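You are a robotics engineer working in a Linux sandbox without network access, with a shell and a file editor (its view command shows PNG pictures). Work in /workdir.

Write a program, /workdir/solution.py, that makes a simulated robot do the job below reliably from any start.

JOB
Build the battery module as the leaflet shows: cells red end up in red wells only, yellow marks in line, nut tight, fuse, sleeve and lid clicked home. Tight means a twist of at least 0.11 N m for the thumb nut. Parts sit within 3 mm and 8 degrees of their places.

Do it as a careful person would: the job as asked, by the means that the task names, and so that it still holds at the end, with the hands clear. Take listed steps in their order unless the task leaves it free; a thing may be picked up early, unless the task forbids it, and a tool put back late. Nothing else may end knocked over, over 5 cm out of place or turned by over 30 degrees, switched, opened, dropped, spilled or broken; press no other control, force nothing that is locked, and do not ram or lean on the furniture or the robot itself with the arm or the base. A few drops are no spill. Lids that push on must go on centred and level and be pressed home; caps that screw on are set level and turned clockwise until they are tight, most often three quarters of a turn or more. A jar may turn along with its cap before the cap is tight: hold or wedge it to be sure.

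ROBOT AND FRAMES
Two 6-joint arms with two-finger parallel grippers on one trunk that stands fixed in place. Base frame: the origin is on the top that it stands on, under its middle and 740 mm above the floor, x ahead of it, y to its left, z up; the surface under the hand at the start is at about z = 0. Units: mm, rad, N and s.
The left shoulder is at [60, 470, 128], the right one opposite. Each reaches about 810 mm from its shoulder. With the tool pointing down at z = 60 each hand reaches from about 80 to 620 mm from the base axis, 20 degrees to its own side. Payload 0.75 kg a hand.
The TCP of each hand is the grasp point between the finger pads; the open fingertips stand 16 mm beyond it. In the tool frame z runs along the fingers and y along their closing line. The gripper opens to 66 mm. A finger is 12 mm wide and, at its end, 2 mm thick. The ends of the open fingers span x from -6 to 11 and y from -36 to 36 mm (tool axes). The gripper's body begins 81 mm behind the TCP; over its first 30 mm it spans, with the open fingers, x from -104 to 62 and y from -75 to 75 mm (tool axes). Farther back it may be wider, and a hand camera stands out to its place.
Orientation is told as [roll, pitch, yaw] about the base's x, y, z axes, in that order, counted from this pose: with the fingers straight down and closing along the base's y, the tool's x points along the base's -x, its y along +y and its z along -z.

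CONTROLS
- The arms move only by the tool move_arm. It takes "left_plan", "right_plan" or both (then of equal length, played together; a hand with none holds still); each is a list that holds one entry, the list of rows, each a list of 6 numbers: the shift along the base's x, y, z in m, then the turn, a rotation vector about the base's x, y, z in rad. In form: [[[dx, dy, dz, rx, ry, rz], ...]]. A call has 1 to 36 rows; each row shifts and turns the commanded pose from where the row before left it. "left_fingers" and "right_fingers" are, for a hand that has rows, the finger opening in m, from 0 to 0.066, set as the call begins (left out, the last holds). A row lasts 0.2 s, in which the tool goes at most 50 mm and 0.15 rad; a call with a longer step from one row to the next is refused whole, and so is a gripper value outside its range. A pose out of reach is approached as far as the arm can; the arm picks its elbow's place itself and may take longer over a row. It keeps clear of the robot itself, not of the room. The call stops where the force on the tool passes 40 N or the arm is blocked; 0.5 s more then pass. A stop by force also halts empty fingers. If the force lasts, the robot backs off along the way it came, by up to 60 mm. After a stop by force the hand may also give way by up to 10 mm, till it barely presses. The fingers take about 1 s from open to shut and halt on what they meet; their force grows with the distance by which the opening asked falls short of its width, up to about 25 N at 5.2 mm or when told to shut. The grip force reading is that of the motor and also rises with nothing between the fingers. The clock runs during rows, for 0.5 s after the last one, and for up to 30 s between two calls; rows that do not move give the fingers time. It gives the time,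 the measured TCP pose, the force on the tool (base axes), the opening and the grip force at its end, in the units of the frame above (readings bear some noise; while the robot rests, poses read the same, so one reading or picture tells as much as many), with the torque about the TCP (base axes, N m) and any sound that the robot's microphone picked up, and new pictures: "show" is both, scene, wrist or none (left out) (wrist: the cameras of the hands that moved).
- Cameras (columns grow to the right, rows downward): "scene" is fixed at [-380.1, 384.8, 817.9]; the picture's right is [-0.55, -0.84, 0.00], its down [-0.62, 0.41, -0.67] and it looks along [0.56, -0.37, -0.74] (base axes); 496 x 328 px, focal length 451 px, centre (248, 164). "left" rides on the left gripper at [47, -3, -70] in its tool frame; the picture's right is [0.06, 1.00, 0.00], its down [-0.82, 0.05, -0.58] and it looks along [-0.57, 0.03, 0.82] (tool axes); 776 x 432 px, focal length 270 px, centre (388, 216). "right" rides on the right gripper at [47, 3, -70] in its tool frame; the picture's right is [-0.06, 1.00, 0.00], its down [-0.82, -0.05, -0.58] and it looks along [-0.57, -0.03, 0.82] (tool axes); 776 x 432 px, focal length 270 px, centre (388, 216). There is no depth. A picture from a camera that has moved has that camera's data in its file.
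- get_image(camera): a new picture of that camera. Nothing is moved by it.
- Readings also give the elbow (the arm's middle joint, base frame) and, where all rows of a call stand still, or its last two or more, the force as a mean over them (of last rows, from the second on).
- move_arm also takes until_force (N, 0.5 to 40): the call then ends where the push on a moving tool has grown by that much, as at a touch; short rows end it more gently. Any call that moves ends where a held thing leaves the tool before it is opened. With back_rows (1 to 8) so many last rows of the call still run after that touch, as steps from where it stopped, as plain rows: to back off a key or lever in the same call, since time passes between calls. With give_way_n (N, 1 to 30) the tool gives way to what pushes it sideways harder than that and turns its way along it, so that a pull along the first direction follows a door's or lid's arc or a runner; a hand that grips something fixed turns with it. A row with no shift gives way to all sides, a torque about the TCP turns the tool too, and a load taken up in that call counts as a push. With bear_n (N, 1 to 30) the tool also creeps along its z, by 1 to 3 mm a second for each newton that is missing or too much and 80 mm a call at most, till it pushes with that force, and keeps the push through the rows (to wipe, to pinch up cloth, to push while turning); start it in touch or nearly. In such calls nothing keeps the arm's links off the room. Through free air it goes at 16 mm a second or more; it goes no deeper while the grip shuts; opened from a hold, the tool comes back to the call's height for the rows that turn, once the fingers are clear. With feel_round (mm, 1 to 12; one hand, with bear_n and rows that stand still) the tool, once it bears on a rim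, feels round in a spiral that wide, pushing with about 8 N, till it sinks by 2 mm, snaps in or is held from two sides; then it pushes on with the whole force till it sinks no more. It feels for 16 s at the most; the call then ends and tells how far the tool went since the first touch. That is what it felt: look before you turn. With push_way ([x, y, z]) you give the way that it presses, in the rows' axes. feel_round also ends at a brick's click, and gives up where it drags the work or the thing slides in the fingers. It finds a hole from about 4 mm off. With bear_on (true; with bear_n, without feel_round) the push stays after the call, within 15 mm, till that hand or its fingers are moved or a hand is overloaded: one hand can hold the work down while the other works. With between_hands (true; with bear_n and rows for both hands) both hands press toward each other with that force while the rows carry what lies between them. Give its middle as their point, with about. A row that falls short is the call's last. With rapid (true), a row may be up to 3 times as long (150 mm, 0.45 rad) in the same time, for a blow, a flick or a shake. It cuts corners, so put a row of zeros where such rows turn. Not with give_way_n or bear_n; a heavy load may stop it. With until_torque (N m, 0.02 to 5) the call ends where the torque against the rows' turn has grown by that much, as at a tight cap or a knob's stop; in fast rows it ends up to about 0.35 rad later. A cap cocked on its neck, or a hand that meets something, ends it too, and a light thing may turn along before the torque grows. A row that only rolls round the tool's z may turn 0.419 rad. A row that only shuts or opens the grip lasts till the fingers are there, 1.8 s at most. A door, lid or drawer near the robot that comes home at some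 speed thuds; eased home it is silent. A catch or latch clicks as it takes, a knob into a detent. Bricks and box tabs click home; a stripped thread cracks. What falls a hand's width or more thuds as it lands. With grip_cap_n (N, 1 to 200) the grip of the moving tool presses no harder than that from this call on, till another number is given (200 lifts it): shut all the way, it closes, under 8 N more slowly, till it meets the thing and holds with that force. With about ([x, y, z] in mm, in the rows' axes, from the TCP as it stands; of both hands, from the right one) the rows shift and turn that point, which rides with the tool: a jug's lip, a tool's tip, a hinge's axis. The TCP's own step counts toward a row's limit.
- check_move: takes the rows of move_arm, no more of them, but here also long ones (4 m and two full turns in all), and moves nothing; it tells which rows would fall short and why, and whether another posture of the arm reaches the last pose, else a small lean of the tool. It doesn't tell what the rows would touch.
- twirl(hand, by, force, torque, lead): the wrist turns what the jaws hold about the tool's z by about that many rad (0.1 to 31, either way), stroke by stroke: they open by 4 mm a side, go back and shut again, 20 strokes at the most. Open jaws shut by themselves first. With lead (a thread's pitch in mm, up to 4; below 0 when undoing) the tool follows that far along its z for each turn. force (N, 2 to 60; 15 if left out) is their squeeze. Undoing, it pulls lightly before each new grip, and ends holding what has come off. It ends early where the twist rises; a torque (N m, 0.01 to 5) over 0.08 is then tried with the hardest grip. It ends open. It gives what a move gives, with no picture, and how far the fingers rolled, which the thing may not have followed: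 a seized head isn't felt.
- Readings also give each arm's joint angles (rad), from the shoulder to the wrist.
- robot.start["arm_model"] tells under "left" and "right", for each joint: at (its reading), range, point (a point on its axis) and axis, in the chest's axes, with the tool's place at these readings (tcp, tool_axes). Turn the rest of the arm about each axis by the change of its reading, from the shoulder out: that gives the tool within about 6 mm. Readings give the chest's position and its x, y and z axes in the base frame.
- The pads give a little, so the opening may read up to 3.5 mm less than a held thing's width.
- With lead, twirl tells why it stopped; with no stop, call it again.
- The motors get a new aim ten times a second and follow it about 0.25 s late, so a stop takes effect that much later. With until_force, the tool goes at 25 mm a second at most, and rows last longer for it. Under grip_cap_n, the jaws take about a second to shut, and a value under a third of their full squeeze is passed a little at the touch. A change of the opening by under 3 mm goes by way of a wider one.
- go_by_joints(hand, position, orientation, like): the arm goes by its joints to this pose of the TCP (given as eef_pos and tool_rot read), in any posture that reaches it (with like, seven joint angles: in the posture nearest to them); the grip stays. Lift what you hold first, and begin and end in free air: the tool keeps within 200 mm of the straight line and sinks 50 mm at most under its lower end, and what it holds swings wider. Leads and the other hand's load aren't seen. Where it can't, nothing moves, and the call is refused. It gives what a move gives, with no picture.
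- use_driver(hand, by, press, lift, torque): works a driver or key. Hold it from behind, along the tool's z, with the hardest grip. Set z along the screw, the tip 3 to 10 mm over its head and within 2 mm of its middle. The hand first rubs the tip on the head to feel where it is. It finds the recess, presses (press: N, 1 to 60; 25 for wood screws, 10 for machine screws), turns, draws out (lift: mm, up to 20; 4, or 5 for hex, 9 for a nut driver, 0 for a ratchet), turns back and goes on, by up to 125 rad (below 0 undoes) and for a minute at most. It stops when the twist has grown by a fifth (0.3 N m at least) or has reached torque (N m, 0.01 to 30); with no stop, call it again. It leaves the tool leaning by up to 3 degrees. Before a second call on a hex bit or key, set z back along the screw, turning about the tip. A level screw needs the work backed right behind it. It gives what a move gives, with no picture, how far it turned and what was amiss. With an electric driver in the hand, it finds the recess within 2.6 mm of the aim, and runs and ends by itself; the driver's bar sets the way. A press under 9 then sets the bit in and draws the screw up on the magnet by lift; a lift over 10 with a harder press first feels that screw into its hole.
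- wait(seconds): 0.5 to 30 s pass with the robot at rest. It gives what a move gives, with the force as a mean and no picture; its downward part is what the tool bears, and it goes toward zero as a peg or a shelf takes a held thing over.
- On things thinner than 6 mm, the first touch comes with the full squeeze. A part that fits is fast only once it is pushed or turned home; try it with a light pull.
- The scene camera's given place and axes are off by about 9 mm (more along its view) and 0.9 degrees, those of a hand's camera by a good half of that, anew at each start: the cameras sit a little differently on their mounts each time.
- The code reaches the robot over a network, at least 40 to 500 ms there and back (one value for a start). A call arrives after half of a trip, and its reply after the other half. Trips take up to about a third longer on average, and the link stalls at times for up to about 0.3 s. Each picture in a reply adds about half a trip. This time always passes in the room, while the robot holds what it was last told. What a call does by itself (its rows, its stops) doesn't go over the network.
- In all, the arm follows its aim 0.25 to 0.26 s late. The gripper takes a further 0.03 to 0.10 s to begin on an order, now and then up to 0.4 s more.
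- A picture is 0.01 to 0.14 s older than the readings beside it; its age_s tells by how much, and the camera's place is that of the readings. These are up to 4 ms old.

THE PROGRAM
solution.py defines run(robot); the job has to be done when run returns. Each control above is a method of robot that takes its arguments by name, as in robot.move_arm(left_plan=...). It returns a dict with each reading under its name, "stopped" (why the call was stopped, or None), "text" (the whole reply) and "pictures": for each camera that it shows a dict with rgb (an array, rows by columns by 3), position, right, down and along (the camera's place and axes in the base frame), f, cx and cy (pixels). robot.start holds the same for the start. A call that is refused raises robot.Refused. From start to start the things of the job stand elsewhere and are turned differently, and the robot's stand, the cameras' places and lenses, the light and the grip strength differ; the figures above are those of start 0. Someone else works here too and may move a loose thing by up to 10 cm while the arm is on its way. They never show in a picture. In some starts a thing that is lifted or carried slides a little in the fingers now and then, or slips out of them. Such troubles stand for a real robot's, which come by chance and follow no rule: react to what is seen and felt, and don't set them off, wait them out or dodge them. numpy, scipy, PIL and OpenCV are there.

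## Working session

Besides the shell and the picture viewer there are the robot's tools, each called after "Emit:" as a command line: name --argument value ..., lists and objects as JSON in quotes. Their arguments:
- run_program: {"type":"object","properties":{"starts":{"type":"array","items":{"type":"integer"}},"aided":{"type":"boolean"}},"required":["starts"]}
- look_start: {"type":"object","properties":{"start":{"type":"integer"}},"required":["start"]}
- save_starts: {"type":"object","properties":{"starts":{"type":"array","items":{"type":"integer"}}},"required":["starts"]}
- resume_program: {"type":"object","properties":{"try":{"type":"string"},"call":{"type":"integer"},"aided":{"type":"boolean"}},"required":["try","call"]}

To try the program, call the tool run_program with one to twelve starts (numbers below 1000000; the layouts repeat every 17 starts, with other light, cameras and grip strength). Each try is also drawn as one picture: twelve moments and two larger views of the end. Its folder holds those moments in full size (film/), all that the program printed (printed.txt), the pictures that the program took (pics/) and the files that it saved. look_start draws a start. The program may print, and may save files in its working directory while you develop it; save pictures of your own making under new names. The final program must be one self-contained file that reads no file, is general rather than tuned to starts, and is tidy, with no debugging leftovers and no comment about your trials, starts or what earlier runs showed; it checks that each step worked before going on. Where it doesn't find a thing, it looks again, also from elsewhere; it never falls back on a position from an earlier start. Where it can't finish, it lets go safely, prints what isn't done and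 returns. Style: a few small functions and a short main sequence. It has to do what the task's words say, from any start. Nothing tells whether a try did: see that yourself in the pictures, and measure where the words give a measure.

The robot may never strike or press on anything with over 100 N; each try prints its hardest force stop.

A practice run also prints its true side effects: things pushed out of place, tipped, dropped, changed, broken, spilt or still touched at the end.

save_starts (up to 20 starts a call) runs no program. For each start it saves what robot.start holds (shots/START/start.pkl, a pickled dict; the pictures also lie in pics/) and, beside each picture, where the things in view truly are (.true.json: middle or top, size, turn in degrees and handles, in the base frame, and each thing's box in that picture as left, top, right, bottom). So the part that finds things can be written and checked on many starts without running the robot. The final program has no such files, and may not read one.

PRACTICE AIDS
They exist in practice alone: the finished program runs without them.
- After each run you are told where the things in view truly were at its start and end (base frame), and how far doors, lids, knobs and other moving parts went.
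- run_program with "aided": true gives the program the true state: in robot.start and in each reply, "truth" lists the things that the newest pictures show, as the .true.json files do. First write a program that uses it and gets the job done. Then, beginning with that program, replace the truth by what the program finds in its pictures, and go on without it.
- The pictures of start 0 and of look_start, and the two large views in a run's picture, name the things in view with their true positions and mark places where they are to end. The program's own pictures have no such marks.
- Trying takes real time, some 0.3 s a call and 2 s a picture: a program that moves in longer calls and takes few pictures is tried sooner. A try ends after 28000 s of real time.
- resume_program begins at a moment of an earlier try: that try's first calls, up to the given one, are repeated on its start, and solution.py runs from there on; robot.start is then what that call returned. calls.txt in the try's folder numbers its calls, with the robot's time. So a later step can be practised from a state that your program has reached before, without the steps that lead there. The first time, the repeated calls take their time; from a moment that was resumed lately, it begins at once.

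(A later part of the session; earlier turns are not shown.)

```bash
cd /workdir && cat src/30_vision.py src/40_arm.py src/45_ways.py
```

```text
# ---------------------------------------------------------------- seeing

Fit = collections.namedtuple('Fit', 'pose share count information')


def balanced(rgb):
    """The picture with exposure and colour cast evened out by the table's blue."""
    image = rgb.astype(np.float32)
    pixels = image[::4, ::4].reshape(-1, 3)
    red, green, blue = np.log(pixels + 1).T
    table = pixels[(green > 4.1) & (blue - red > 0.15) & (blue - red < 0.75) & (blue > green) & (green > red + 0.05)]
    return image * np.float32((110, 140, 165) / np.median(table, 0)) if len(table) > 100 else image


def tint(colours):
    logs = np.log(np.asarray(colours, np.float32) + 15)
    return np.stack([logs[..., 0] - logs[..., 1], logs[..., 2] - logs[..., 1], 0.3 * logs.mean(-1)], -1)


def likeness_table(shade, light):
    """For all tints, how well they go with a paint in any light and with some gloss on it."""
    tints, table = TINT_CORNER + TINT_STEP * np.indices(TINT_SIZE).reshape(3, -1).T, 0
    for gloss, mirrored in itertools.product((0, 0.1, 0.22, 0.36), ((130, 162, 188), (250, 250, 250))):
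        known = tint((1 - gloss) * np.geomspace(shade, light, 7) + gloss * np.array(mirrored))
        gaps = (cdist(tints, known) / (0.08 + 0.08 * norm(known[:, :2], axis=1))).min(1)
        table = np.maximum(table, (1 - 1.5 * gloss) * np.exp(-0.5 * gaps ** 2))
    return table.reshape(TINT_SIZE)


TINT_CORNER, TINT_STEP, TINT_SIZE = np.float32([-1.4, -1.6, 0.8]), 0.04, (75, 65, 24)
LIKENESS = np.float32([likeness_table(*paint) for paint in PAINTS.values()])
MEAN_TINTS = tint(list(PAINTS.values())).mean(1)


def likeness(tints, paints):
    cells = np.clip((tints - TINT_CORNER) / TINT_STEP + 0.5, 0, np.float32(TINT_SIZE) - 1).astype(int)
    return LIKENESS[paints, cells[..., 0], cells[..., 1], cells[..., 2]]


def edge_likeness(sides, paints):
    """How well the tints on the two sides of places go with the edge between two paints."""
    paints = paints[:, :, None]
    own, other = likeness(sides, paints), likeness(sides, paints[::-1])
    own = np.where(paints == 0, np.maximum(own, 0.7 * (1 - other)), own)
    first, second = MEAN_TINTS[paints]
    passage = ((sides[1] - sides[0]) * (second - first)).sum(-1) / (((second - first) ** 2).sum(-1) + 1e-3)
    return np.sqrt(own[0] * own[1]) * np.where(paints.min(0) == 0, 1, np.clip(3 * passage, 0, 1))


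def sample(image, pixels):
    pixels = pixels.astype(np.float32)
    return cv2.remap(image, pixels[..., 0], pixels[..., 1], cv2.INTER_LINEAR, borderMode=cv2.BORDER_REPLICATE)


class View:
    """A picture of a hand camera, in which shapes are fitted to the edges that it shows."""

    def __init__(self, arm, picture):
        self.arm, self.q, self.opening = arm, arm.q, arm.opening
        self.image, self.shown = balanced(picture['rgb']), {}
        self.focal, self.centre = picture['f'], np.array([picture['cx'], picture['cy']]) - 0.5
        self.locate()

    def locate(self):
        """Takes the camera's place from what is now known of the arm."""
        self.tool = self.arm.tool_at(self.q)
        self.camera = self.tool @ self.arm.mount
        self.eye = self.camera[:3, 3]
        self.fingers = placed(fingers(self.opening), self.tool)

    def project(self, points):
        local = (np.asarray(points) - self.eye) @ self.camera[:3, :3]
        return local[..., :2] / np.maximum(local[..., 2:], 1) * self.focal + self.centre

    def rays(self, pixels):
        return np.c_[(pixels - self.centre) / self.focal, np.ones(len(pixels))] @ self.camera[:3, :3].T

    def frames(self, pixels):
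        return (np.abs(pixels - self.centre) < self.centre - 3).all(-1)

    def outline(self, solids, others):
        """The solids' visible edges: points, their normals in the picture and the paints on both sides."""
        points, ways = edges_of(solids, self.eye)
        pixels = self.project(points)
        normals = (self.project(points + 0.1 * ways) - pixels)[:, ::-1] * [1, -1]
        normals /= norm(normals, axis=1, keepdims=True) + 1e-9
        across = np.vstack([pixels + step * normals for step in (-1.6, -0.4, 0.4, 1.6)])
        depths, paints = (each.reshape(4, -1) for each in cast(solids + others, self.eye, self.rays(across)))
        depth = (points - self.eye) @ self.camera[:3, 2]
        clear = (paints[1] != paints[2]) & (paints[0] == paints[1]) & (paints[2] == paints[3])
        clear &= (paints != PAINT['finger']).all(0) | (not others)
        shown = clear & (depths[1:3].max(0) > depth - 0.7) & (depths[1:3].min(0) > depth - 6) & self.frames(pixels)
        return points[shown], normals[shown], paints[1:3, shown]

    def trace(self, pixels, normals, paints, reach):
        """Where the picture passes from one paint to the other near each pixel, and whether it does."""
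        steps = np.arange(-reach - 2, reach + 2.1, 0.5)
        line = pixels[:, None] + steps[:, None] * normals[:, None]
        colours = sum(sample(self.image, line + k * (normals[:, ::-1] * [1, -1])[:, None]) for k in (-1, 0, 1)) / 3
        tints = tint(colours)
        alike = edge_likeness(np.array([tints[:, :-8], tints[:, 8:]]), paints)
        slope = norm(colours[:, 5:-3] - colours[:, 3:-5], axis=2)
        contrast = slope / np.sqrt(4 * colours[:, 4:-4].mean(2) + 4)
        peak = (slope[:, 1:-1] >= slope[:, 2:]) & (slope[:, 1:-1] > slope[:, :-2])
        score = peak * (np.sqrt(contrast) * alike * (contrast > 0.35))[:, 1:-1]
        best, rows = score.argmax(1), np.arange(len(pixels))
        before, at, after = (slope[rows, best + k] for k in range(3))
        offsets = steps[5 + best] + 0.25 * (before - after) / np.minimum(before - 2 * at + after, -1e-6)
        found = score[rows, best] > 0.15
        return pixels + (found * offsets)[:, None] * normals, found

    def match(self, shape, pose, others, reach):
        """The shape's edge points in its own frame, their normals, and where and whether they are seen."""
        points, normals, paints = self.outline(placed(shape, pose), self.fingers + list(others))
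        if not len(points):
            return points, normals, normals, np.zeros(0, bool)
        return (carry(inv(pose), points), normals, *self.trace(self.project(points), normals, paints, reach))

    def misses(self, pose, points, normals, targets, found):
        """By how many pixels the edges miss their targets, and how a nudge of the pose changes that."""
        seen = inv(self.camera) @ pose
        local = carry(seen, points)
        pulls = np.c_[normals, -(normals * local[:, :2]).sum(1) / local[:, 2]] * self.focal / local[:, 2:] @ seen[:3, :3]
        return ((targets - self.project(carry(pose, points))) * normals).sum(1), np.c_[pulls, np.cross(points, pulls)], found

    def scores(self, solids, moves, others, blur):
        """How well the solids' edges match the picture after each of the moves, give or take blur pixels."""
        points, normals, paints = self.outline(solids, self.fingers + list(others))
        if len(points) < 6:
            return np.zeros(len(moves))
        some = np.linspace(0, len(points) - 1, min(len(points), 64)).astype(int)
        points, aside = points[some], normals[some] @ self.camera[:3, :2].T
        aside *= (points - self.eye) @ self.camera[:3, 2:3] * blur / self.focal
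        spots = self.project(np.inner([points - aside, points + aside], moves[:, :3, :3]) + moves[:, :3, 3])
        sides = tint([sample(self.image, side) for side in spots])
        return np.where(self.frames(spots[0]), edge_likeness(sides, paints[:, some]), 0.2).mean(0)

    def steepness(self):
        """How steeply each pixel looks down; zero at the fingers and toward the horizon."""
        rows, columns = self.image.shape[:2]
        rays = self.rays(np.mgrid[1.5:rows:4, 1.5:columns:4][::-1].reshape(2, -1).T)
        down = -rays[:, 2] / norm(rays, axis=1) * (cast(self.fingers, self.eye, rays)[0] == FAR)
        down = cv2.erode(np.float32(down * (down > 0.4)).reshape(rows // 4, -1), np.ones((5, 5)))
        return cv2.resize(down, (columns, rows), interpolation=cv2.INTER_NEAREST)

    def showing(self, paint):
        """How well each pixel goes with the paint, weighted by its steepness."""
        if paint not in self.shown:
            self.shown[paint] = np.float16(likeness(tint(cv2.blur(self.image, (3, 3))), PAINT[paint]) ** 2 * self.steepness)
        return np.float32(self.shown[paint])


def fit_shape(views, shape, guess, spread, others=(), reaches=(6, 3, 2, 2)):
    """The shape's pose; spread tells how far off the guess may be, in mm and mrad of its own axes."""
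    pose, trust = guess, np.diag(1 / (spread * MILLI) ** 2)
    for reach in reaches:
        matches = [view.match(shape, pose, others, reach) for view in views]
        for turn in range(5):
            misses, slopes, found = map(np.concatenate, zip(*(view.misses(pose, *match)
                                                             for view, match in zip(views, matches))))
            weights = found / (1 + (misses / max(0.6, reach / 2 / (1 + turn))) ** 2) ** 2
            information = slopes.T @ (weights[:, None] * slopes) + trust
            pull = slopes.T @ (weights * misses) - trust @ between(guess, pose)
            pose = nudge(pose, np.linalg.solve(information, pull))
    count = (found & (np.abs(misses) < 0.8 + 0.2 * len(views))).sum()
    return Fit(pose, count / (len(found) + 4), count, information)


def seek_shape(views, shape, guess, spread, moves, others=(), blur=2.5):
    """The best fit near the guess, or else after one of the moves."""
    best = fit_shape(views, shape, guess, spread, others)
    if best.share < 0.7:
        scores = sum(view.scores(placed(shape, guess), moves, others, blur) for view in views)
        for move in moves[np.argsort(-scores)[:3]]:
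            fit = fit_shape(views, shape, move @ guess, spread, others)
            best = fit if fit.share > best.share + 0.05 and fit.count > best.count else best
    return best

# ---------------------------------------------------------------- the arms

def camera_pose(picture):
    pose = shift(*picture['position'])
    pose[:3, :3] = Rotation.from_matrix(np.c_[picture['right'], picture['down'], picture['along']]).as_matrix()
    return pose


class Arm:
    """One arm. It keeps the commanded pose (aim), the joints' slack, the errors of its readings,
    the part in its fingers (load) and that part's pose in the tool's frame (held)."""

    # camera mount, joint zeros and stand, in mm and mrad
    ERROR_SPREAD = np.array([5, 5, 10, 12, 12, 12, 40, 40, 40, 40, 40, 40, 30, 30, 3, 15, 15])

    def __init__(self, robot, hand):
        self.robot, self.hand, self.side = robot, hand, 1 if hand == 'left' else -1
        self.shoulder, self.home = shift(60, 470 * self.side, 128), shift(300, 450 * self.side, 250) @ pointing(0, 0.3)
        self.sightings, self.clicks, self.slack = [], 0, np.zeros(6)
        self.load = self.held = None
        self.read(robot.start)
        self.given_mount = inv(self.shoulder @ forward(self.q)) @ camera_pose(robot.start['pictures'][hand])
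        self.assume(np.zeros(17))
        self.aim = shift(*forward(self.q - sag(self.q))[:3, 3]) @ pointing(0)

    def assume(self, errors):
        self.errors, self.zeros = errors, errors[6:12] / 1000
        self.mount = nudge(self.given_mount, errors[:6] * MILLI)
        self.stand = nudge(self.shoulder, np.r_[errors[12:], 0] * MILLI)

    def tool_at(self, q):
        return self.stand @ forward(q + self.zeros)

    def joints_for(self, pose):
        return inverse(inv(self.stand) @ pose) - self.zeros

    def joints_near(self, pose):
        """The joint angles that bring the tool as near to the pose as their ranges allow."""
        return np.clip(inverse(inv(self.stand) @ pose, JOINT_LOW[2] + self.zeros[2] - CRANK - 0.05) - self.zeros,
                       JOINT_LOW - 0.05, JOINT_HIGH + 0.05)

    @property
    def tool(self):
        return self.tool_at(self.q)

    def note(self, view, fit, of_fingers=False):
        """Keeps a sighting of the foot, or of the own fingers, for the calibration."""
        doubt = 0.25 * inv(fit.information) + np.diag((MILLI * [0.3, 0.3, 0.3, 2, 2, 2]) ** 2)
        self.sightings.append((None if of_fingers else view.q, inv(view.camera) @ fit.pose,
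                               np.linalg.cholesky(inv(doubt)).T))

    def calibrate(self, foot):
        def misses(errors):
            self.assume(errors)
            return np.concatenate([errors / self.ERROR_SPREAD] + [
                weight @ between(np.eye(4) if q is None else inv(self.tool_at(q)) @ foot, self.mount @ seen)
                for q, seen, weight in self.sightings])

        self.assume(least_squares(misses, self.errors, loss='soft_l1', f_scale=2, ftol=1e-4,
                                  x_scale=self.ERROR_SPREAD).x)

    def listen(self, reply):
        self.clicks += any(sound in str(reply.get('heard')) for sound in ('snap', 'click'))
        return reply

    def read(self, reply):
        self.reply, self.opening = self.listen(reply), reply[f'{self.hand}_gripper_width']
        self.upthrust = reply[f'{self.hand}_wrist_force'][2]
        pose = shift(*reply[f'{self.hand}_eef_pos'])
        pose[:3, :3] = Rotation.from_euler('xyz', reply[f'{self.hand}_tool_rot']).as_matrix()
        self.q = inverse(inv(self.shoulder) @ pose @ pointing(0))

    def send(self, aims, opening=None, **options):
        """Leads the commanded pose through the aims, in rows that are short enough."""
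        rows, aim_before, q_before = [], inverse(self.aim), self.q
        for aim in aims:
            step = aim[:3, 3] - self.aim[:3, 3]
            turn = Rotation.from_matrix(aim[:3, :3] @ self.aim[:3, :3].T).as_rotvec()
            count = int(max(norm(step) / 48, norm(turn) / 0.145)) + 1
            step = np.round(step / count, 1)
            rows += [[*(step / 1000).tolist(), *(turn / count).tolist()]] * count
            self.aim = shift(*(self.aim[:3, 3] + count * step - aim[:3, 3])) @ aim
        if opening is not None:
            options[f'{self.hand}_fingers'] = float(np.clip(opening, 0, 66)) / 1000
        for first in range(0, len(rows), 36):
            self.read(self.robot.move_arm(**{f'{self.hand}_plan': [rows[first:first + 36]]}, **options))
            short = [key for key in self.reply if 'out of reach' in key]
            if self.reply['stopped'] or short:
                self.aim, self.slack = forward(self.q), np.zeros(6)
                raise Trouble(self.reply['stopped'] or short[0])
        asked, went = inverse(self.aim) - aim_before, self.q - q_before
        self.slack = np.where((np.abs(went) > 1e-3) & (asked * went > 0), np.sign(went) * FRICTION_BAND,
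                              np.clip(self.slack + asked - went, -FRICTION_BAND, FRICTION_BAND))

    def follow(self, path, **options):
        """Goes through the joint angles of the path, aiming off by the sag and the friction."""
        aims, slack = [], self.slack
        for before, q in zip([self.q, *path], path):
            slack = np.clip(slack + 3 * (q - before), -FRICTION_BAND, FRICTION_BAND)
            aims.append(forward(q - sag(q) + 0.8 * slack))
        self.send(aims + aims[-1:], **options)

    def line(self, start, end, pace=30):
        """Joint angles along a straight way of the tool."""
        step = between(start, end)
        count = int(max(norm(step[:3]), 300 * norm(step[3:])) / pace) + 1
        return [self.joints_near(nudge(start, step * (k + 1) / count)) for k in range(count)]

    def swing(self, start, end):
        """Joint angles along an even turn of all joints."""
        probes = [self.tool_at(q) for q in np.linspace(start, end, 6)]
        steps = [between(*pair) for pair in zip(probes, probes[1:])]
        count = int(5 * max(max(norm(step[:3]) / 36, norm(step[3:]) / 0.12) for step in steps)) + 1
        return list(np.linspace(start, end, count + 1)[1:])

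    def push(self, step, pace=4, **options):
        """Shifts the commanded pose, and leaves the tool to follow as far as it can."""
        step = (forward(self.joints_for(shift(*step) @ self.tool)) - forward(self.q))[:3, 3]
        count = int(norm(step) / pace) + 1
        aims = [shift(*(step * (k + 1) / count)) @ self.aim for k in range(count)]
        self.send(aims + aims[-1:], **options)

    def steer(self, wanted, **options):
        """Shifts the tool a little, aiming so much farther as the joints' slack will swallow."""
        tool, step = self.tool, np.array(wanted, float)
        rates = np.array([self.joints_for(shift(*axis) @ tool) - self.q for axis in np.eye(3)]).T
        levers = np.array([self.tool_at(self.q + each / 1000)[:3, 3] - tool[:3, 3] for each in np.eye(6)]).T * 1000
        for _ in range(60):
            wound = self.slack + rates @ step
            step += 0.6 * (wanted - levers @ (wound - np.clip(wound, -FRICTION_BAND, FRICTION_BAND)))
        self.push(step, **options)

    def anchor(self):
        """Reckons the commanded pose afresh from where the tool hangs in free air."""
        self.aim = forward(self.q - sag(self.q) + 0.8 * self.slack)

    def grip(self, opening, **options):
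        self.send([self.aim] * 2, opening, **options)

    def look(self):
        picture = self.listen(self.robot.get_image(camera=self.hand))['pictures'][self.hand]
        self.q = inverse(inv(self.shoulder) @ camera_pose(picture) @ inv(self.given_mount))
        return View(self, picture)


# ---------------------------------------------------------------- keeping clear

MAP_CORNER, MAP_STEP, MAP_SIZE = np.array([-250, -800]), 2, np.array([520, 800])
MARGINS = np.array([1, 4, 9, 18])
HAND_BODY = np.array([(x, y, -76) for x in (-25, 0, 25) for y in np.linspace(-78, 78, 11)]
                     + [(x, y, -73) for x in (45, 64) for y in (-10, 10)]
                     + [(x, y, z) for x, z in ((-45, -88), (-65, -86), (-90, -86), (-112, -108)) for y in (-25, 0, 25)]
                     + [(x, y, z) for x in (-35, 35) for y in (-35, 35) for z in (-150, -190, -230)])
FINGER_LEVELS = np.array([0, 5, 10, 16, 24, 34, 46, 60, 74])
HAND_MARGINS = np.r_[[2] * len(HAND_BODY), np.tile(FINGER_LEVELS > 30, 12)]
TIP, FLIGHT_LEVEL = 16.0, 145


def hand_points(opening):
    """Points on the outside of the hand, in the tool's frame."""
    up = FINGER_LEVELS
    return np.vstack([HAND_BODY] + [np.c_[across, finger * (opening / 2 + thick), TIP - up]
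                                    for across in (-5 - 0.3 * up, 1 + 0 * up, 8 + 0.25 * up)
                                    for finger in (-1, 1) for thick in (0 * up, np.maximum(2, 0.5 + 0.48 * up))])


def map_cells(points):
    return tuple(np.clip(np.rint((points[:, :2] - MAP_CORNER) / MAP_STEP), 0, MAP_SIZE - 1).astype(int).T)


def disc(radius):
    return cv2.getStructuringElement(cv2.MORPH_ELLIPSE, (int(radius // MAP_STEP * 2 + 1),) * 2)


def stamp(heights, solids):
    """Raises the height map to the top of the solids."""
    corners = edges_of(solids, 1e5 * UP)[0]
    low, high = corners.min(0) // MAP_STEP * MAP_STEP, corners.max(0) + MAP_STEP
    spots = np.mgrid[low[0]:high[0]:MAP_STEP, low[1]:high[1]:MAP_STEP, 0:1].reshape(3, -1).T
    np.maximum.at(heights, map_cells(spots), 1e5 * (1 - cast(solids, 1e5 * UP, spots - 1e5 * UP)[0]))


class Room:
    """The heights of all that stands on the table, grown by each of the margins."""

    def __init__(self, heights):
        self.heights = np.array([cv2.dilate(heights, disc(margin)) + 0.7 * margin for margin in MARGINS])

    def overlap(self, points, margins):
        """By how much the points would have to rise to be clear."""
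        return (self.heights[(margins, *map_cells(points))] - points[:, 2]).max()

    def route(self, arm, goal, body):
        """Joint angles that lead up, across above all loose things, and down to the goal."""
        options = []
        for level in range(170, 430, 20):
            up, down = (arm.line(end, shift(z=max(0, level - end[2, 3])) @ end) for end in (arm.tool, goal))
            across = arm.swing(up[-1], down[-1])
            swept = np.vstack([carry(arm.tool_at(q), body) for q in np.linspace(up[-1], down[-1], 2 * len(across) + 1)])
            overlap = max(self.overlap(swept, 3), FLIGHT_LEVEL - swept[:, 2].min())
            options.append((overlap, [*up, *across, *down[-2::-1], arm.joints_near(goal)]))
            if overlap < 0:
                break
        return min(options, key=lambda option: option[0])[1]
```

```bash
cd /workdir && cat src/50_parts.py src/55_bench.py src/60_finding.py
```

```text
# ---------------------------------------------------------------- the parts and the leaflet's steps

Grip = collections.namedtuple('Grip', 'pose width opening')
Kind = collections.namedtuple('Kind', 'name shape paint middle radius postures turns grips')
Step = collections.namedtuple('Step', 'kind host place entry clicks')


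class Part:
    def __init__(self, kind, pose):
        self.kind, self.pose = kind, pose

    @property
    def solids(self):
        return placed(self.kind.shape, self.pose)

    @property
    def middle(self):
        return carry(self.pose, self.kind.middle * UP)

    @property
    def spins(self):
        """Whether a turn about the upright leaves it the same."""
        return len(self.kind.turns) > 4 and abs(self.pose[2, 2]) > 0.9

    @property
    def holder(self):
        """A screen for the end of a standing cell that may be in a socket of the cell board."""
        return [Rod('finger', -9, 24, 45, self.middle[:2])] if self.kind is CELL and self.spins else []

    def covers(self, point):
        x, y, z = carry(inv(self.pose), point)
        return np.hypot(x, y) < self.kind.radius + 3 and abs(z - self.kind.middle) < self.kind.middle + 3


def solids_near(parts, point):
    """The solids of those parts that may hide the point or stand behind it."""
    return [solid for part in parts if norm((part.middle - point)[:2]) < 70 + 2 * part.kind.radius
            for solid in part.solids]


def overturned(height):
    return shift(z=height) @ turn_x(np.pi)


def turns(count, height=None):
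    """The poses in which a part is the same as before: turned and, with its height given, overturned."""
    return [turn_z(angle) @ end for angle in around(count) for end in ends(height)]


def ends(height):
    return [np.eye(4)] + ([overturned(height)] if height else [])


def grips(point, depth, width, spare, yaws, leans, height=None):
    """Holds on a point of a part, with the fingertips so deep beyond it; yaws and leans in degrees."""
    return [Grip(end @ shift(*point) @ pointing(*np.radians(angles)) @ shift(z=depth - TIP), width, width + spare)
            for angles in itertools.product(yaws, leans) for end in ends(height)]


def tilted(tilts, rolls=(0,)):
    return [turn_z(yaw) @ turn_y(np.radians(tilt)) @ turn_z(np.radians(roll))
            for yaw, tilt, roll in itertools.product(around(12), tilts, rolls)]


# ways in which a part may rest, each with the mrad by which it may be tilted further
UPRIGHT, EITHER_END, TURNED = ([np.eye(4)], 15), (ends(1), 15), (tilted([0]), 15)
LYING, PROPPED, ASLANT = (tilted([90]), 15), (tilted([0]), 250), (tilted([25, 65, 115, 155]), 250)

ANY_YAW, LEANS, ANY_LEAN = range(0, 360, 15), (0, 15, -15, 30, -30, 45), (0, 15, -15, 30, -30, 45, -45, 60, -60, 85, -85)
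JIG = Kind('jig', JIG_SHAPE, 'steel', 14, 50, [], turns(1), [])
FOOT = Kind('foot', FOOT_SHAPE, 'red', 20, 43, [], turns(1), [])
CELL = Kind('cell', CELL_SHAPE, 'teal', 35, 11, [EITHER_END, LYING], turns(24),
            grips((0, 0, 62), 8, 21, 16, ANY_YAW, ANY_LEAN, 70))
PLATE = Kind('link plate', PLATE_SHAPE, 'white', 12, 38, [TURNED], turns(1), grips((0, 0, 25), 7, 14, 14, (0, 180), LEANS))
PILLAR = Kind('pillar', PILLAR_SHAPE, 'brass', 8, 6, [UPRIGHT, LYING], turns(24, 16),
              grips((0, 0, 11), 6, 12, 14, ANY_YAW, ANY_LEAN, 16))
BOARD = Kind('control board', BOARD_SHAPE, 'green', 8, 32, [PROPPED], turns(1), grips((0, 0, 5), 3, 55, 11, (90, 270), LEANS))
NUT = Kind('thumb nut', NUT_SHAPE, 'black', 13, 12, [UPRIGHT, (tilted([75, 180]), 100)], turns(24),
           grips((0, 0, 14), 4, 25, 14, ANY_YAW, ANY_LEAN + (135, -135)))
FUSE = Kind('fuse', FUSE_SHAPE, 'pink', 12, 7, [TURNED, (tilted([90], (0, 90)), 15)], turns(2),
            grips((0, 0, 19), 7, 12, 16, (0, 180), ANY_LEAN) + grips((0, 0, 19), 7, 14, 14, (90, 270), ANY_LEAN))
SLEEVE = Kind('sleeve', SLEEVE_SHAPE, 'black', 67, 43, [TURNED, LYING], turns(1),
              [grip._replace(pose=turn @ grip.pose) for turn in turns(24)
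               for grip in grips((0, 41.5, 125), 10, 3, 16, (0, 180), LEANS)])
LID = Kind('lid', LID_SHAPE, 'slate', 9, 43, [TURNED], turns(2), grips((0, 0, 11), 5, 8, 14, (90, 270), LEANS[:4]))

STEPS = [*[Step(CELL, FOOT, shift(x, y, 25) @ (np.eye(4) if paint == 'red' else overturned(70)), 28, False)
           for x, y, paint in WELLS],
         Step(PLATE, FOOT, shift(z=85), 10, False),
         *[Step(PILLAR, PLATE, shift(*pin, 14), 27, False) for pin in PINS],
         Step(BOARD, PLATE, shift(z=30), 20, False),
         Step(NUT, BOARD, shift(z=8), 12, False),
         Step(FUSE, BOARD, shift(0, SOCKET, 8), 7, True),
         Step(SLEEVE, FOOT, shift(z=26), 97, True),
         Step(LID, SLEEVE, shift(z=128), 7, True)]


# ---------------------------------------------------------------- what is known of the bench

def own_body():
    """A height map of the robot's post and the bases of its arms."""
    heights = np.zeros(MAP_SIZE, np.float32)
    stamp(heights, [Rod('black', 0, 110, 48), Rod('black', 0, 250, 34), Rod('black', 0, 600, 34, (-40, 0))])
    for y in (-470, 470):
        stamp(heights, [Rod('black', 0, 12, 100, (60, y)), Rod('black', 0, 150, 62, (60, y))])
    return heights


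class Bench:
    """The arms, the loose and the built parts, maps of the table, and the tool poses of failed attempts."""

    def __init__(self, robot):
        self.arms = [Arm(robot, 'left'), Arm(robot, 'right')]
        self.loose, self.built, self.failed = [], [], []
        self.fixed, self.table, self.bare, self.jig = own_body(), None, None, None

    def other(self, arm):
        return self.arms[arm is self.arms[0]]

    def room(self, without=None):
        heights = self.fixed.copy()
        for part in self.loose + self.built:
            if part is not without:
                stamp(heights, part.solids)
        return Room(heights)

    def near(self, part):
        return solids_near([other for other in self.loose + self.built if other is not part], part.middle)

    def host(self, step):
        return next(part for part in self.built if part.kind is step.host)

    def wanted(self, kind):
        """How many parts of the kind are not yet built in."""
        return sum(step.kind is kind for step in STEPS) - sum(part.kind is kind for part in self.built)



# ---------------------------------------------------------------- finding things

LANDMARK = JIG_SHAPE + FOOT_SHAPE
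UNCALIBRATED = np.array([20, 20, 20, 100, 100, 100])
FOOT_SCATTER = np.array([16, 16, 0, 0, 0, 170])
SURE, LIKELY = 0.9, 0.55
MAP_SPOTS = MAP_CORNER + MAP_STEP * np.moveaxis(np.indices(MAP_SIZE), 0, -1)
WITHIN_REACH = np.float32(np.hypot(MAP_SPOTS[..., 0] - 60, np.abs(MAP_SPOTS[..., 1]) - 470) < 680)


def overhead(view, image, height):
    """An image of the view as it lies on the map, if all that it shows is at that height."""
    plane = [[0, MAP_STEP, MAP_CORNER[0]], [MAP_STEP, 0, MAP_CORNER[1]], [0, 0, height], [0, 0, 1]]
    lens = np.c_[view.focal * np.eye(3, 2), [*view.centre, 1]]
    return cv2.warpPerspective(image, lens @ inv(view.camera)[:3] @ plane, MAP_SIZE[::-1].tolist(),
                               flags=cv2.WARP_INVERSE_MAP | cv2.INTER_LINEAR)


def blobs(views, paint, heights, radius, count, where=WITHIN_REACH):
    """The points where the views agree best on a round patch of the paint at each of the heights, after their scores."""
    votes = np.min([sum(overhead(view, view.showing(paint), height) for view in views)
                    / (sum(overhead(view, view.steepness, height) for view in views) + 0.7) for height in heights], 0)
    votes, patches = cv2.GaussianBlur(votes, (0, 0), 1.2), 0
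    for angle in around(16):
        inner, outer = (np.roll(votes, np.rint(size * turn_z(angle)[:2, 0] / MAP_STEP).astype(int), (0, 1))
                        for size in (radius - 7, radius + 6))
        patches += np.sqrt(np.maximum(inner - outer, 0)) * where / 16
    for _ in range(count):
        _, best, _, cell = cv2.minMaxLoc(patches)
        if best > 0.15:
            yield best, np.r_[MAP_CORNER + MAP_STEP * np.array(cell[::-1]), sum(heights) / len(heights)]
        cv2.circle(patches, cell, int(1.7 * radius / MAP_STEP), 0, -1)


def best_views(views, kind, point, others):
    """The views that show a part at the point best."""
    corners = point + np.array(list(itertools.product((-0.7, 0.7), repeat=3))) * [kind.radius, kind.radius, kind.middle]

    def worth(view):
        open_way = view.frames(view.project(corners)) & (cast(others + view.fingers, view.eye, corners - view.eye)[0] > 0.97)
        shown = sample(view.steepness + view.showing(kind.paint), view.project(point)[None, None])[0, 0]
        return (0.1 + open_way.mean()) ** 2 * shown / norm(point - view.eye)

    return sorted(views, key=worth, reverse=True)[:3]


def find_foot(views):
    """The best sighting of the foot in the views of an arm whose errors are not yet known."""
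    for yaw in np.radians([0, 20, -20, 40, -40]):
        fits = []
        for view in views:
            for _, point in blobs([view], 'red', [45], 35, 2):
                guess = shift(*point[:2]) @ turn_z(yaw)
                fits.append(seek_shape([view], LANDMARK, guess, UNCALIBRATED, scatter(guess, FOOT_SCATTER)))
        best = max(fits, key=lambda fit: fit.share * fit.count, default=None)
        if best and best.share > 0.5:
            return shift(*best.pose[:2, 3]) @ turn_z(heading(best.pose[:, 0]))
    return None


def leeway(kind, pose, spread):
    """A spread along the base's axes as one along the part's own; a round part is not turned."""
    own = (spread.reshape(2, 3) @ np.abs(pose[:3, :3])).ravel()
    return own if len(kind.turns) < 4 else np.r_[own[:5], 1]


def likeliest(views, shape, pose, point, others):
    """The pose near the given one in which the shape's edges match the views best, after its score."""
    for reach, blur in (([16, 16, 7, 0, 0, 270], 2.6), ([5, 5, 4, 0, 0, 130], 1.5)):
        moves = scatter(shift(*point), np.array(reach), 400)
        scores = sum(view.scores(placed(shape, pose), moves, others, blur) for view in views)
        pose = moves[scores.argmax()] @ pose
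    return scores.max(), pose


def find_at(views, kind, point, postures, others):
    """The best fit of a part whose middle is near the point; it tries the postures till one fits well."""
    views, fits = best_views(views, kind, point, others), []
    for rests, tilt in postures:
        poses = [shift(*(point - carry(rest, kind.middle * UP))) @ rest for rest in rests]
        scene = others + Part(kind, poses[0]).holder
        guesses = sorted((likeliest(views, kind.shape, pose, point, scene) for pose in poses), key=lambda guess: -guess[0])
        spread = np.array([6, 6, 6, tilt, tilt, 200])
        fits += [fit_shape(views, kind.shape, guess, leeway(kind, guess, spread), scene, (4, 3, 2, 2))
                 for _, guess in guesses[:3]]
        if max(fit.share for fit in fits) > 0.65:
            break
    return max(fits, key=lambda fit: fit.share)


def find_parts(bench, views, kind, anyhow):
    """The loose parts of a kind; anyhow: also those that are aslant or on top of things."""
    span, count, known, finds = max(kind.middle - 19, 0), bench.wanted(kind), bench.built + bench.loose, []
    searches = [({kind.middle + 4 - span, kind.middle + 4 + span}, kind.postures), ([kind.radius], kind.postures[1:])]
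    searches += [([height], kind.postures + [ASLANT]) for height in range(20, 150, 20) if anyhow]
    seeds = ((score, point, postures) for heights, postures in searches if postures
             for score, point in blobs(views, kind.paint, heights, kind.radius, count + 4, bench.table))
    for score, point, postures in seeds:
        sure = [part for worth, part in finds if worth > SURE]
        if len(sure) >= count:
            break
        if not any(part.covers(point) for part in known + sure):
            fit = find_at(views, kind, point, postures, solids_near(known + sure, point))
            letdowns = sum(norm(pose[:2, 3] - point[:2]) < 20 + kind.radius for pose in bench.failed)
            finds.append((fit.share + score / 2 - 0.05 * letdowns, Part(kind, fit.pose)))
    parts = []
    for worth, part in sorted(finds, key=lambda find: -find[0]):
        if worth > LIKELY and not any(other.covers(part.middle) for other in known + parts):
            parts.append(part)
    return parts[:count]


def turn_to_label(views, sleeve):
    """Turns the sleeve's pose to where the views show its label, or else cannot rule it out."""
    outward = np.array([turn_z(angle)[:3, 0] for angle in around(90)])
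    points, votes = carry(sleeve.pose, -43 * outward + np.outer([60, 75, 90], UP)[:, None]), 0
    for view in views:
        pixels, rays = view.project(points), points - view.eye
        facing = (rays * (outward @ sleeve.pose[:3, :3].T)).sum(2) / norm(rays, axis=2)
        weights = np.maximum(facing - 0.2, 0) * view.frames(pixels) * (sample(view.steepness, pixels) > 0)
        votes += (weights * np.clip(sample(view.image, pixels)[..., 0] / 40 - 2.2, -1, 1)).sum(0)
    best = max(range(90), key=lambda turn: np.roll(votes, 10 - turn)[:21].sum())
    sleeve.pose = sleeve.pose @ turn_z(around(90)[best])


def hidden_heights(views):
    """For each place, up to which height no view has seen bare table through it."""
    heights, hidden = np.zeros(MAP_SIZE, np.float32), True
    hues = [tint(cv2.blur(view.image, (3, 3))) - MEAN_TINTS[0] for view in views]
    tables = [cv2.erode(np.uint8((norm(hue * [1, 1, 0.4], axis=2) < 0.1) & (view.steepness > 0)), None)
              for view, hue in zip(views, hues)]
    for level in range(0, 260, 20):
        hidden &= sum(overhead(view, table, level) for view, table in zip(views, tables)) == 0
        heights[hidden] = level + 20
    return heights


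def chart(views):
    """The heights of the robot and of all tall things on the table, the places where parts may be, and the bare places."""
    hidden, own = hidden_heights(views), own_body()
    bare = cv2.morphologyEx(np.uint8(hidden == 0), cv2.MORPH_OPEN, disc(20))
    table = cv2.fillConvexPoly(0 * bare, cv2.convexHull(cv2.findNonZero(bare)), 1)
    tall = cv2.morphologyEx(np.uint8(hidden > 230), cv2.MORPH_CLOSE, disc(8)) & table & (cv2.dilate(own, disc(30)) == 0)
    tall = cv2.morphologyEx(tall, cv2.MORPH_OPEN, disc(48))
    fixed = np.maximum(own, hidden * cv2.dilate(tall, disc(26)))
    return fixed, WITHIN_REACH * table * (fixed < 30), bare
```

```bash
cd /workdir && cat src/70_plan.py src/80_handling.py
```

```text
# ---------------------------------------------------------------- choosing a hold

Plan = collections.namedtuple('Plan', 'cost part arm grip goal step')
NO_PLAN, DETOUR = Plan(np.inf, *[None] * 5), 3.5


def cheapest(plans):
    return min(plans, key=lambda plan: plan.cost, default=NO_PLAN)


def strain(arm, pose, rise):
    """A cost for the arm's posture at the pose and above it; endless where it cannot get there."""
    if pose[2, 2] > -0.2 or abs(pose[2, 1]) > 0.55:
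        return np.inf
    low, high = arm.joints_for(pose), arm.joints_for(shift(z=rise) @ pose)
    spare = np.min([low - JOINT_LOW, high - JOINT_LOW, JOINT_HIGH - low, JOINT_HIGH - high], axis=0)
    if spare.min() < 0:
        return np.inf
    return 6 * np.maximum(0.35 - spare, 0).sum() + 0.7 * abs(low[3]) + 0.15 * abs(low[5]) + 5 * (1 + pose[2, 2])


def crowding(room, pose, opening, leeway_up):
    """A cost for how near the hand comes to other things; endless where staying that much higher would not clear them."""
    points = carry(pose, hand_points(opening))
    overlap = max(room.overlap(points, HAND_MARGINS), 0)
    if overlap > leeway_up:
        return np.inf
    return overlap / 4 + np.clip(room.overlap(points + overlap * UP, HAND_MARGINS + 1), 0, 12) / 4


def awkwardness(kind, pose):
    """A cost for building a part in with the tool leaning: the camera then sees less, and the nut cannot be twirled."""
    return np.inf if kind is NUT and pose[2, 2] > -0.99 else 8 * (pose[2, 0] + 0.1) ** 2


def effort(bench, room, arm, opening, step=None):
    """The function that gives the whole cost of having the tool at a pose, on the table or for a step."""
    rise, leeway_up = (step.entry + 26, 20 if step.kind is CELL else 1.5) if step else (45, 5)
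    failed, known = np.reshape(bench.failed, (-1, 4, 4)), {}

    def cost(pose):
        key = np.rint(pose * 500 + 0.123).astype(int).tobytes()
        if key not in known:
            known[key] = strain(arm, pose, rise) + (awkwardness(step.kind, pose) if step else 0)
            if known[key] < np.inf:
                letdowns = (norm((failed - pose) * [100, 100, 100, 1], axis=(1, 2)) < 60).sum()
                known[key] += crowding(room, pose, opening, leeway_up) + 0.7 * letdowns ** 2
        return known[key]

    return cost


def best_transfer(bench, room, part, goal, step=None, limit=np.inf):
    """The easiest way to bring a part to the goal in one hold, if one costs less than the limit."""
    best, holds = NO_PLAN, part.kind.grips
    for arm, (width, opening) in itertools.product(bench.arms, {grip[1:] for grip in holds}):
        taking, leaving = effort(bench, room, arm, opening), effort(bench, room, arm, width + 6, step)
        for grip in holds:
            cost = taking(part.pose @ grip.pose) if grip[1:] == (width, opening) else np.inf
            for turn in part.kind.turns if cost < limit else ():
                total = cost + 1.5 * leaving(goal @ turn @ grip.pose)
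                if total < limit:
                    best, limit = Plan(total, part, arm, grip, goal @ turn, step), total
    return best


def rests(bench, room, part, lying=False, away_from=None):
    """Poses in which the part can be put down on bare table, at spots that are handy for the arms."""
    free = cv2.erode(bench.bare & (room.heights[0] < 2), disc(24 + (part.kind.middle if lying else part.kind.radius)))
    handy = -norm(MAP_SPOTS - bench.jig[:2, 3], axis=2) - 0.5 * norm(MAP_SPOTS - part.middle[:2], axis=2)
    handy[(free == 0) | (away_from is not None and norm(MAP_SPOTS - away_from[:2], axis=2) < 170)] = -FAR
    stances = ([shift(z=part.kind.radius) @ rest @ shift(z=-part.kind.middle) for rest in LYING[0][::2]] if lying
               else turns(12)[:max(12 // len(part.kind.turns), 1)])
    for _ in range(10):
        _, best, _, cell = cv2.minMaxLoc(handy)
        if best > -FAR:
            yield from (shift(*MAP_SPOTS[cell[::-1]]) @ stance for stance in stances)
        cv2.circle(handy, cell, 70 // MAP_STEP, -FAR, -1)


def best_relay(bench, part, goal, step, limit=np.inf, lying=False):
    """The easiest way to put the part down where another hold can bring it to the goal."""
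    best, room = NO_PLAN, bench.room(part)
    for rest in rests(bench, room, part, lying):
        onward = best_transfer(bench, room, Part(part.kind, rest), goal, step, limit - DETOUR).cost + DETOUR
        plan = best_transfer(bench, room, part, rest, None, 2 * (limit - onward)) if onward < limit else NO_PLAN
        if plan.arm:
            best = plan._replace(cost=onward + plan.cost / 2)
            limit = best.cost
    return best


def rearrangements(bench, part):
    """Ways to help a part that cannot be stood up as it is: to lay it down otherwise, or to move what is near it."""
    for stand in itertools.islice(rests(bench, bench.room(part), part), 2):
        yield best_relay(bench, part, stand, None, lying=True)
    for other in sorted(bench.loose, key=lambda other: norm((other.middle - part.middle)[:2]) - 2 * other.middle[2]):
        if other is not part and norm((other.middle - part.middle)[:2]) < 160:
            room = bench.room(other)
            yield cheapest(best_transfer(bench, room, other, rest) for rest in rests(bench, room, other, False, part.middle))


def choose(bench, step):
    """What to do next for a step: to build a part in, or first to put something down elsewhere."""
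    goal, parts = bench.host(step).pose @ step.place, [part for part in bench.loose if part.kind is step.kind]
    best = cheapest(best_transfer(bench, bench.room(part), part, goal, step) for part in parts)
    for part in parts:
        if best.cost > DETOUR + 3:
            best = cheapest([best, best_relay(bench, part, goal, step, best.cost - 2)])
    for plan in itertools.chain([best], *(rearrangements(bench, part) for part in parts)):
        if plan.arm:
            return plan
    bench.loose = [part for part in bench.loose if part not in parts]
    raise Trouble(f'no {step.kind.name} can be taken')


# ---------------------------------------------------------------- handling

# how far off a pose may be, in mm and mrad
ON_TABLE = np.array([6, 6, 3, 20, 20, 150])
PROPPED_UP = np.array([6, 6, 6, 150, 150, 150])
IN_HAND = np.array([2, 2, 2, 60, 60, 100])
SLIDING = np.array([6, 0, 11, 0, 200, 0])
TOUCH = 7.5


def travel(bench, arm, goal, **options):
    """Brings the tool to the goal, clear of all things."""
    body = hand_points(max(arm.opening, options.get('opening', 0)))
    if arm.load:
        body = np.vstack([body, carry(arm.held, edges_of(arm.load.kind.shape, 1e3 * UP)[0][::4])])
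    arm.follow(bench.room(arm.load).route(arm, goal, body), **options)
    if arm.upthrust > 2 * TOUCH:
        raise Trouble('the hand has met something')
    if norm(between(arm.tool, arm.tool_at(arm.joints_near(goal))) / [7, 7, 7, 0.05, 0.05, 0.05]) > 1:
        arm.anchor()
        arm.follow(arm.line(arm.tool, goal))


def park(bench, arm):
    if arm.tool[1, 3] * arm.side < 400 or arm.tool[2, 3] < 220:
        travel(bench, arm, arm.home)


def glide(arm, point, pace=3.0, steering=0.75, force=TOUCH):
    """Goes down to the point, keeping above it, till the tool is there, is borne or a part clicks."""
    clicks = arm.clicks
    for _ in range(80):
        miss = point - arm.tool[:3, 3]
        if miss[2] > -0.7 or arm.upthrust > force or arm.clicks > clicks:
            break
        step = np.r_[steering * np.clip(miss[:2], -4, 4), max(miss[2], -pace)]
        arm.steer(step) if steering else arm.push(step)


def sight(bench, view, part, spread, moves=None, screens=()):
    """Corrects the part's pose by a picture, and tells which share of its edges the picture shows."""
    if moves is None:
        turning = not part.spins and part.kind is not SLEEVE
        moves = scatter(shift(*part.middle), 2 * spread * [1, 1, 0, 0, 0, turning], 600)
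    others = bench.near(part) + list(screens)
    fit = seek_shape([view], part.kind.shape, part.pose, leeway(part.kind, part.pose, spread), moves, others)
    if fit.share > 0.35:
        part.pose = fit.pose
    return fit.share


def sight_load(bench, arm, view):
    """Finds how the part sits in the arm's fingers, in which it may have slid."""
    if arm.opening < 1.2:
        raise Trouble(f'the {arm.load.kind.name} has slipped out')
    arm.load.pose = arm.tool @ arm.held
    slides = shift(z=-6) @ scatter(arm.tool @ shift(z=10), SLIDING, 3000)
    sight(bench, view, arm.load, IN_HAND, slides, placed(fingers(arm.opening), arm.tool))
    arm.held = inv(arm.tool) @ arm.load.pose


def recognise(bench, arm, part):
    """Makes sure by a close look that the part is there and the right way round; else forgets it."""
    view, spread = arm.look(), PROPPED_UP if part.kind is BOARD or 0.1 < abs(part.pose[2, 2]) < 0.99 else ON_TABLE
    share = sight(bench, view, part, spread, screens=part.holder)
    twin = Part(part.kind, part.pose @ (overturned(70) if part.kind is CELL else turn_z(np.pi)))
    bench.loose.remove(part)
    if part.kind.name in (CELL.name, PLATE.name) and sight(bench, view, twin, spread / 3, screens=part.holder) > max(share, 0.5):
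        bench.loose.append(twin)
        raise Trouble(f'the {part.kind.name} is the other way round')
    if share < 0.45:
        raise Trouble(f'the {part.kind.name} is not where it was')
    bench.loose.append(part)


def take_hold(bench, plan):
    arm, grip, part, room = plan.arm, plan.grip, plan.part, bench.room(plan.part)
    park(bench, bench.other(arm))
    travel(bench, arm, shift(z=45) @ part.pose @ grip.pose, opening=max(grip.opening, 50))
    recognise(bench, arm, part)
    if crowding(room, part.pose @ grip.pose, grip.opening - 4, 12) == np.inf:
        raise Trouble(f'the {part.kind.name} is too close to something')
    arm.follow(arm.line(arm.tool, shift(z=22) @ part.pose @ grip.pose, 10), opening=grip.opening)
    sight(bench, arm.look(), part, ON_TABLE / 2, screens=part.holder)
    overlap = room.overlap(carry(part.pose @ grip.pose, hand_points(grip.opening)), HAND_MARGINS)
    glide(arm, (part.pose @ grip.pose)[:3, 3] + np.clip(overlap, 0, 5) * UP, 8)
    arm.grip(0)
    if abs(arm.opening + 1.2 - grip.width) > (1.6 if part.kind is SLEEVE and arm.opening < 2 else 4):
        arm.grip(grip.opening)
        raise Trouble(f'the {part.kind.name} is not in the fingers')
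    arm.load, arm.held = part, inv(arm.tool) @ part.pose


def lift(bench, arm):
    arm.steer(25 * UP)
    sight_load(bench, arm, arm.look())


def let_go(arm):
    """Takes the push off the held part, opens the fingers and draws them up."""
    for _ in range(20):
        if arm.upthrust > 5:
            arm.push(max(2, arm.upthrust / 3.5) * UP)
    arm.load.pose, arm.load = arm.tool @ arm.held, None
    arm.grip(arm.opening + 7.5)
    arm.steer(25 * UP, pace=8)
    arm.push(25 * UP, 15, opening=66)


def put_down(bench, arm, rest):
    travel(bench, arm, shift(z=35) @ rest @ inv(arm.held))
    sight_load(bench, arm, arm.look())
    arm.follow(arm.line(arm.tool, shift(z=12) @ rest @ inv(arm.held), 6))
    glide(arm, (rest @ inv(arm.held))[:3, 3] - 8 * UP, 2.5, 0.5)
    let_go(arm)


def free_hands(bench):
    """Puts down what the hands still hold after a trouble, and forgets what they have lost."""
    for arm in bench.arms:
        if arm.load:
            arm.grip(0)
        if arm.load and arm.opening < 1.2:
            bench.loose.remove(arm.load)
            arm.load = None
        if arm.load:
            room = bench.room(arm.load)
            cost = effort(bench, room, arm, arm.opening + 7.5)
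            poses = [rest @ turn for lying in (False, True) for rest in rests(bench, room, arm.load, lying)
                     for turn in arm.load.kind.turns if not lying or len(arm.load.kind.postures) > 1]
            put_down(bench, arm, min(poses, key=lambda pose: cost(pose @ inv(arm.held)) + 5 * (abs(pose[2, 2]) < 0.5)))
```

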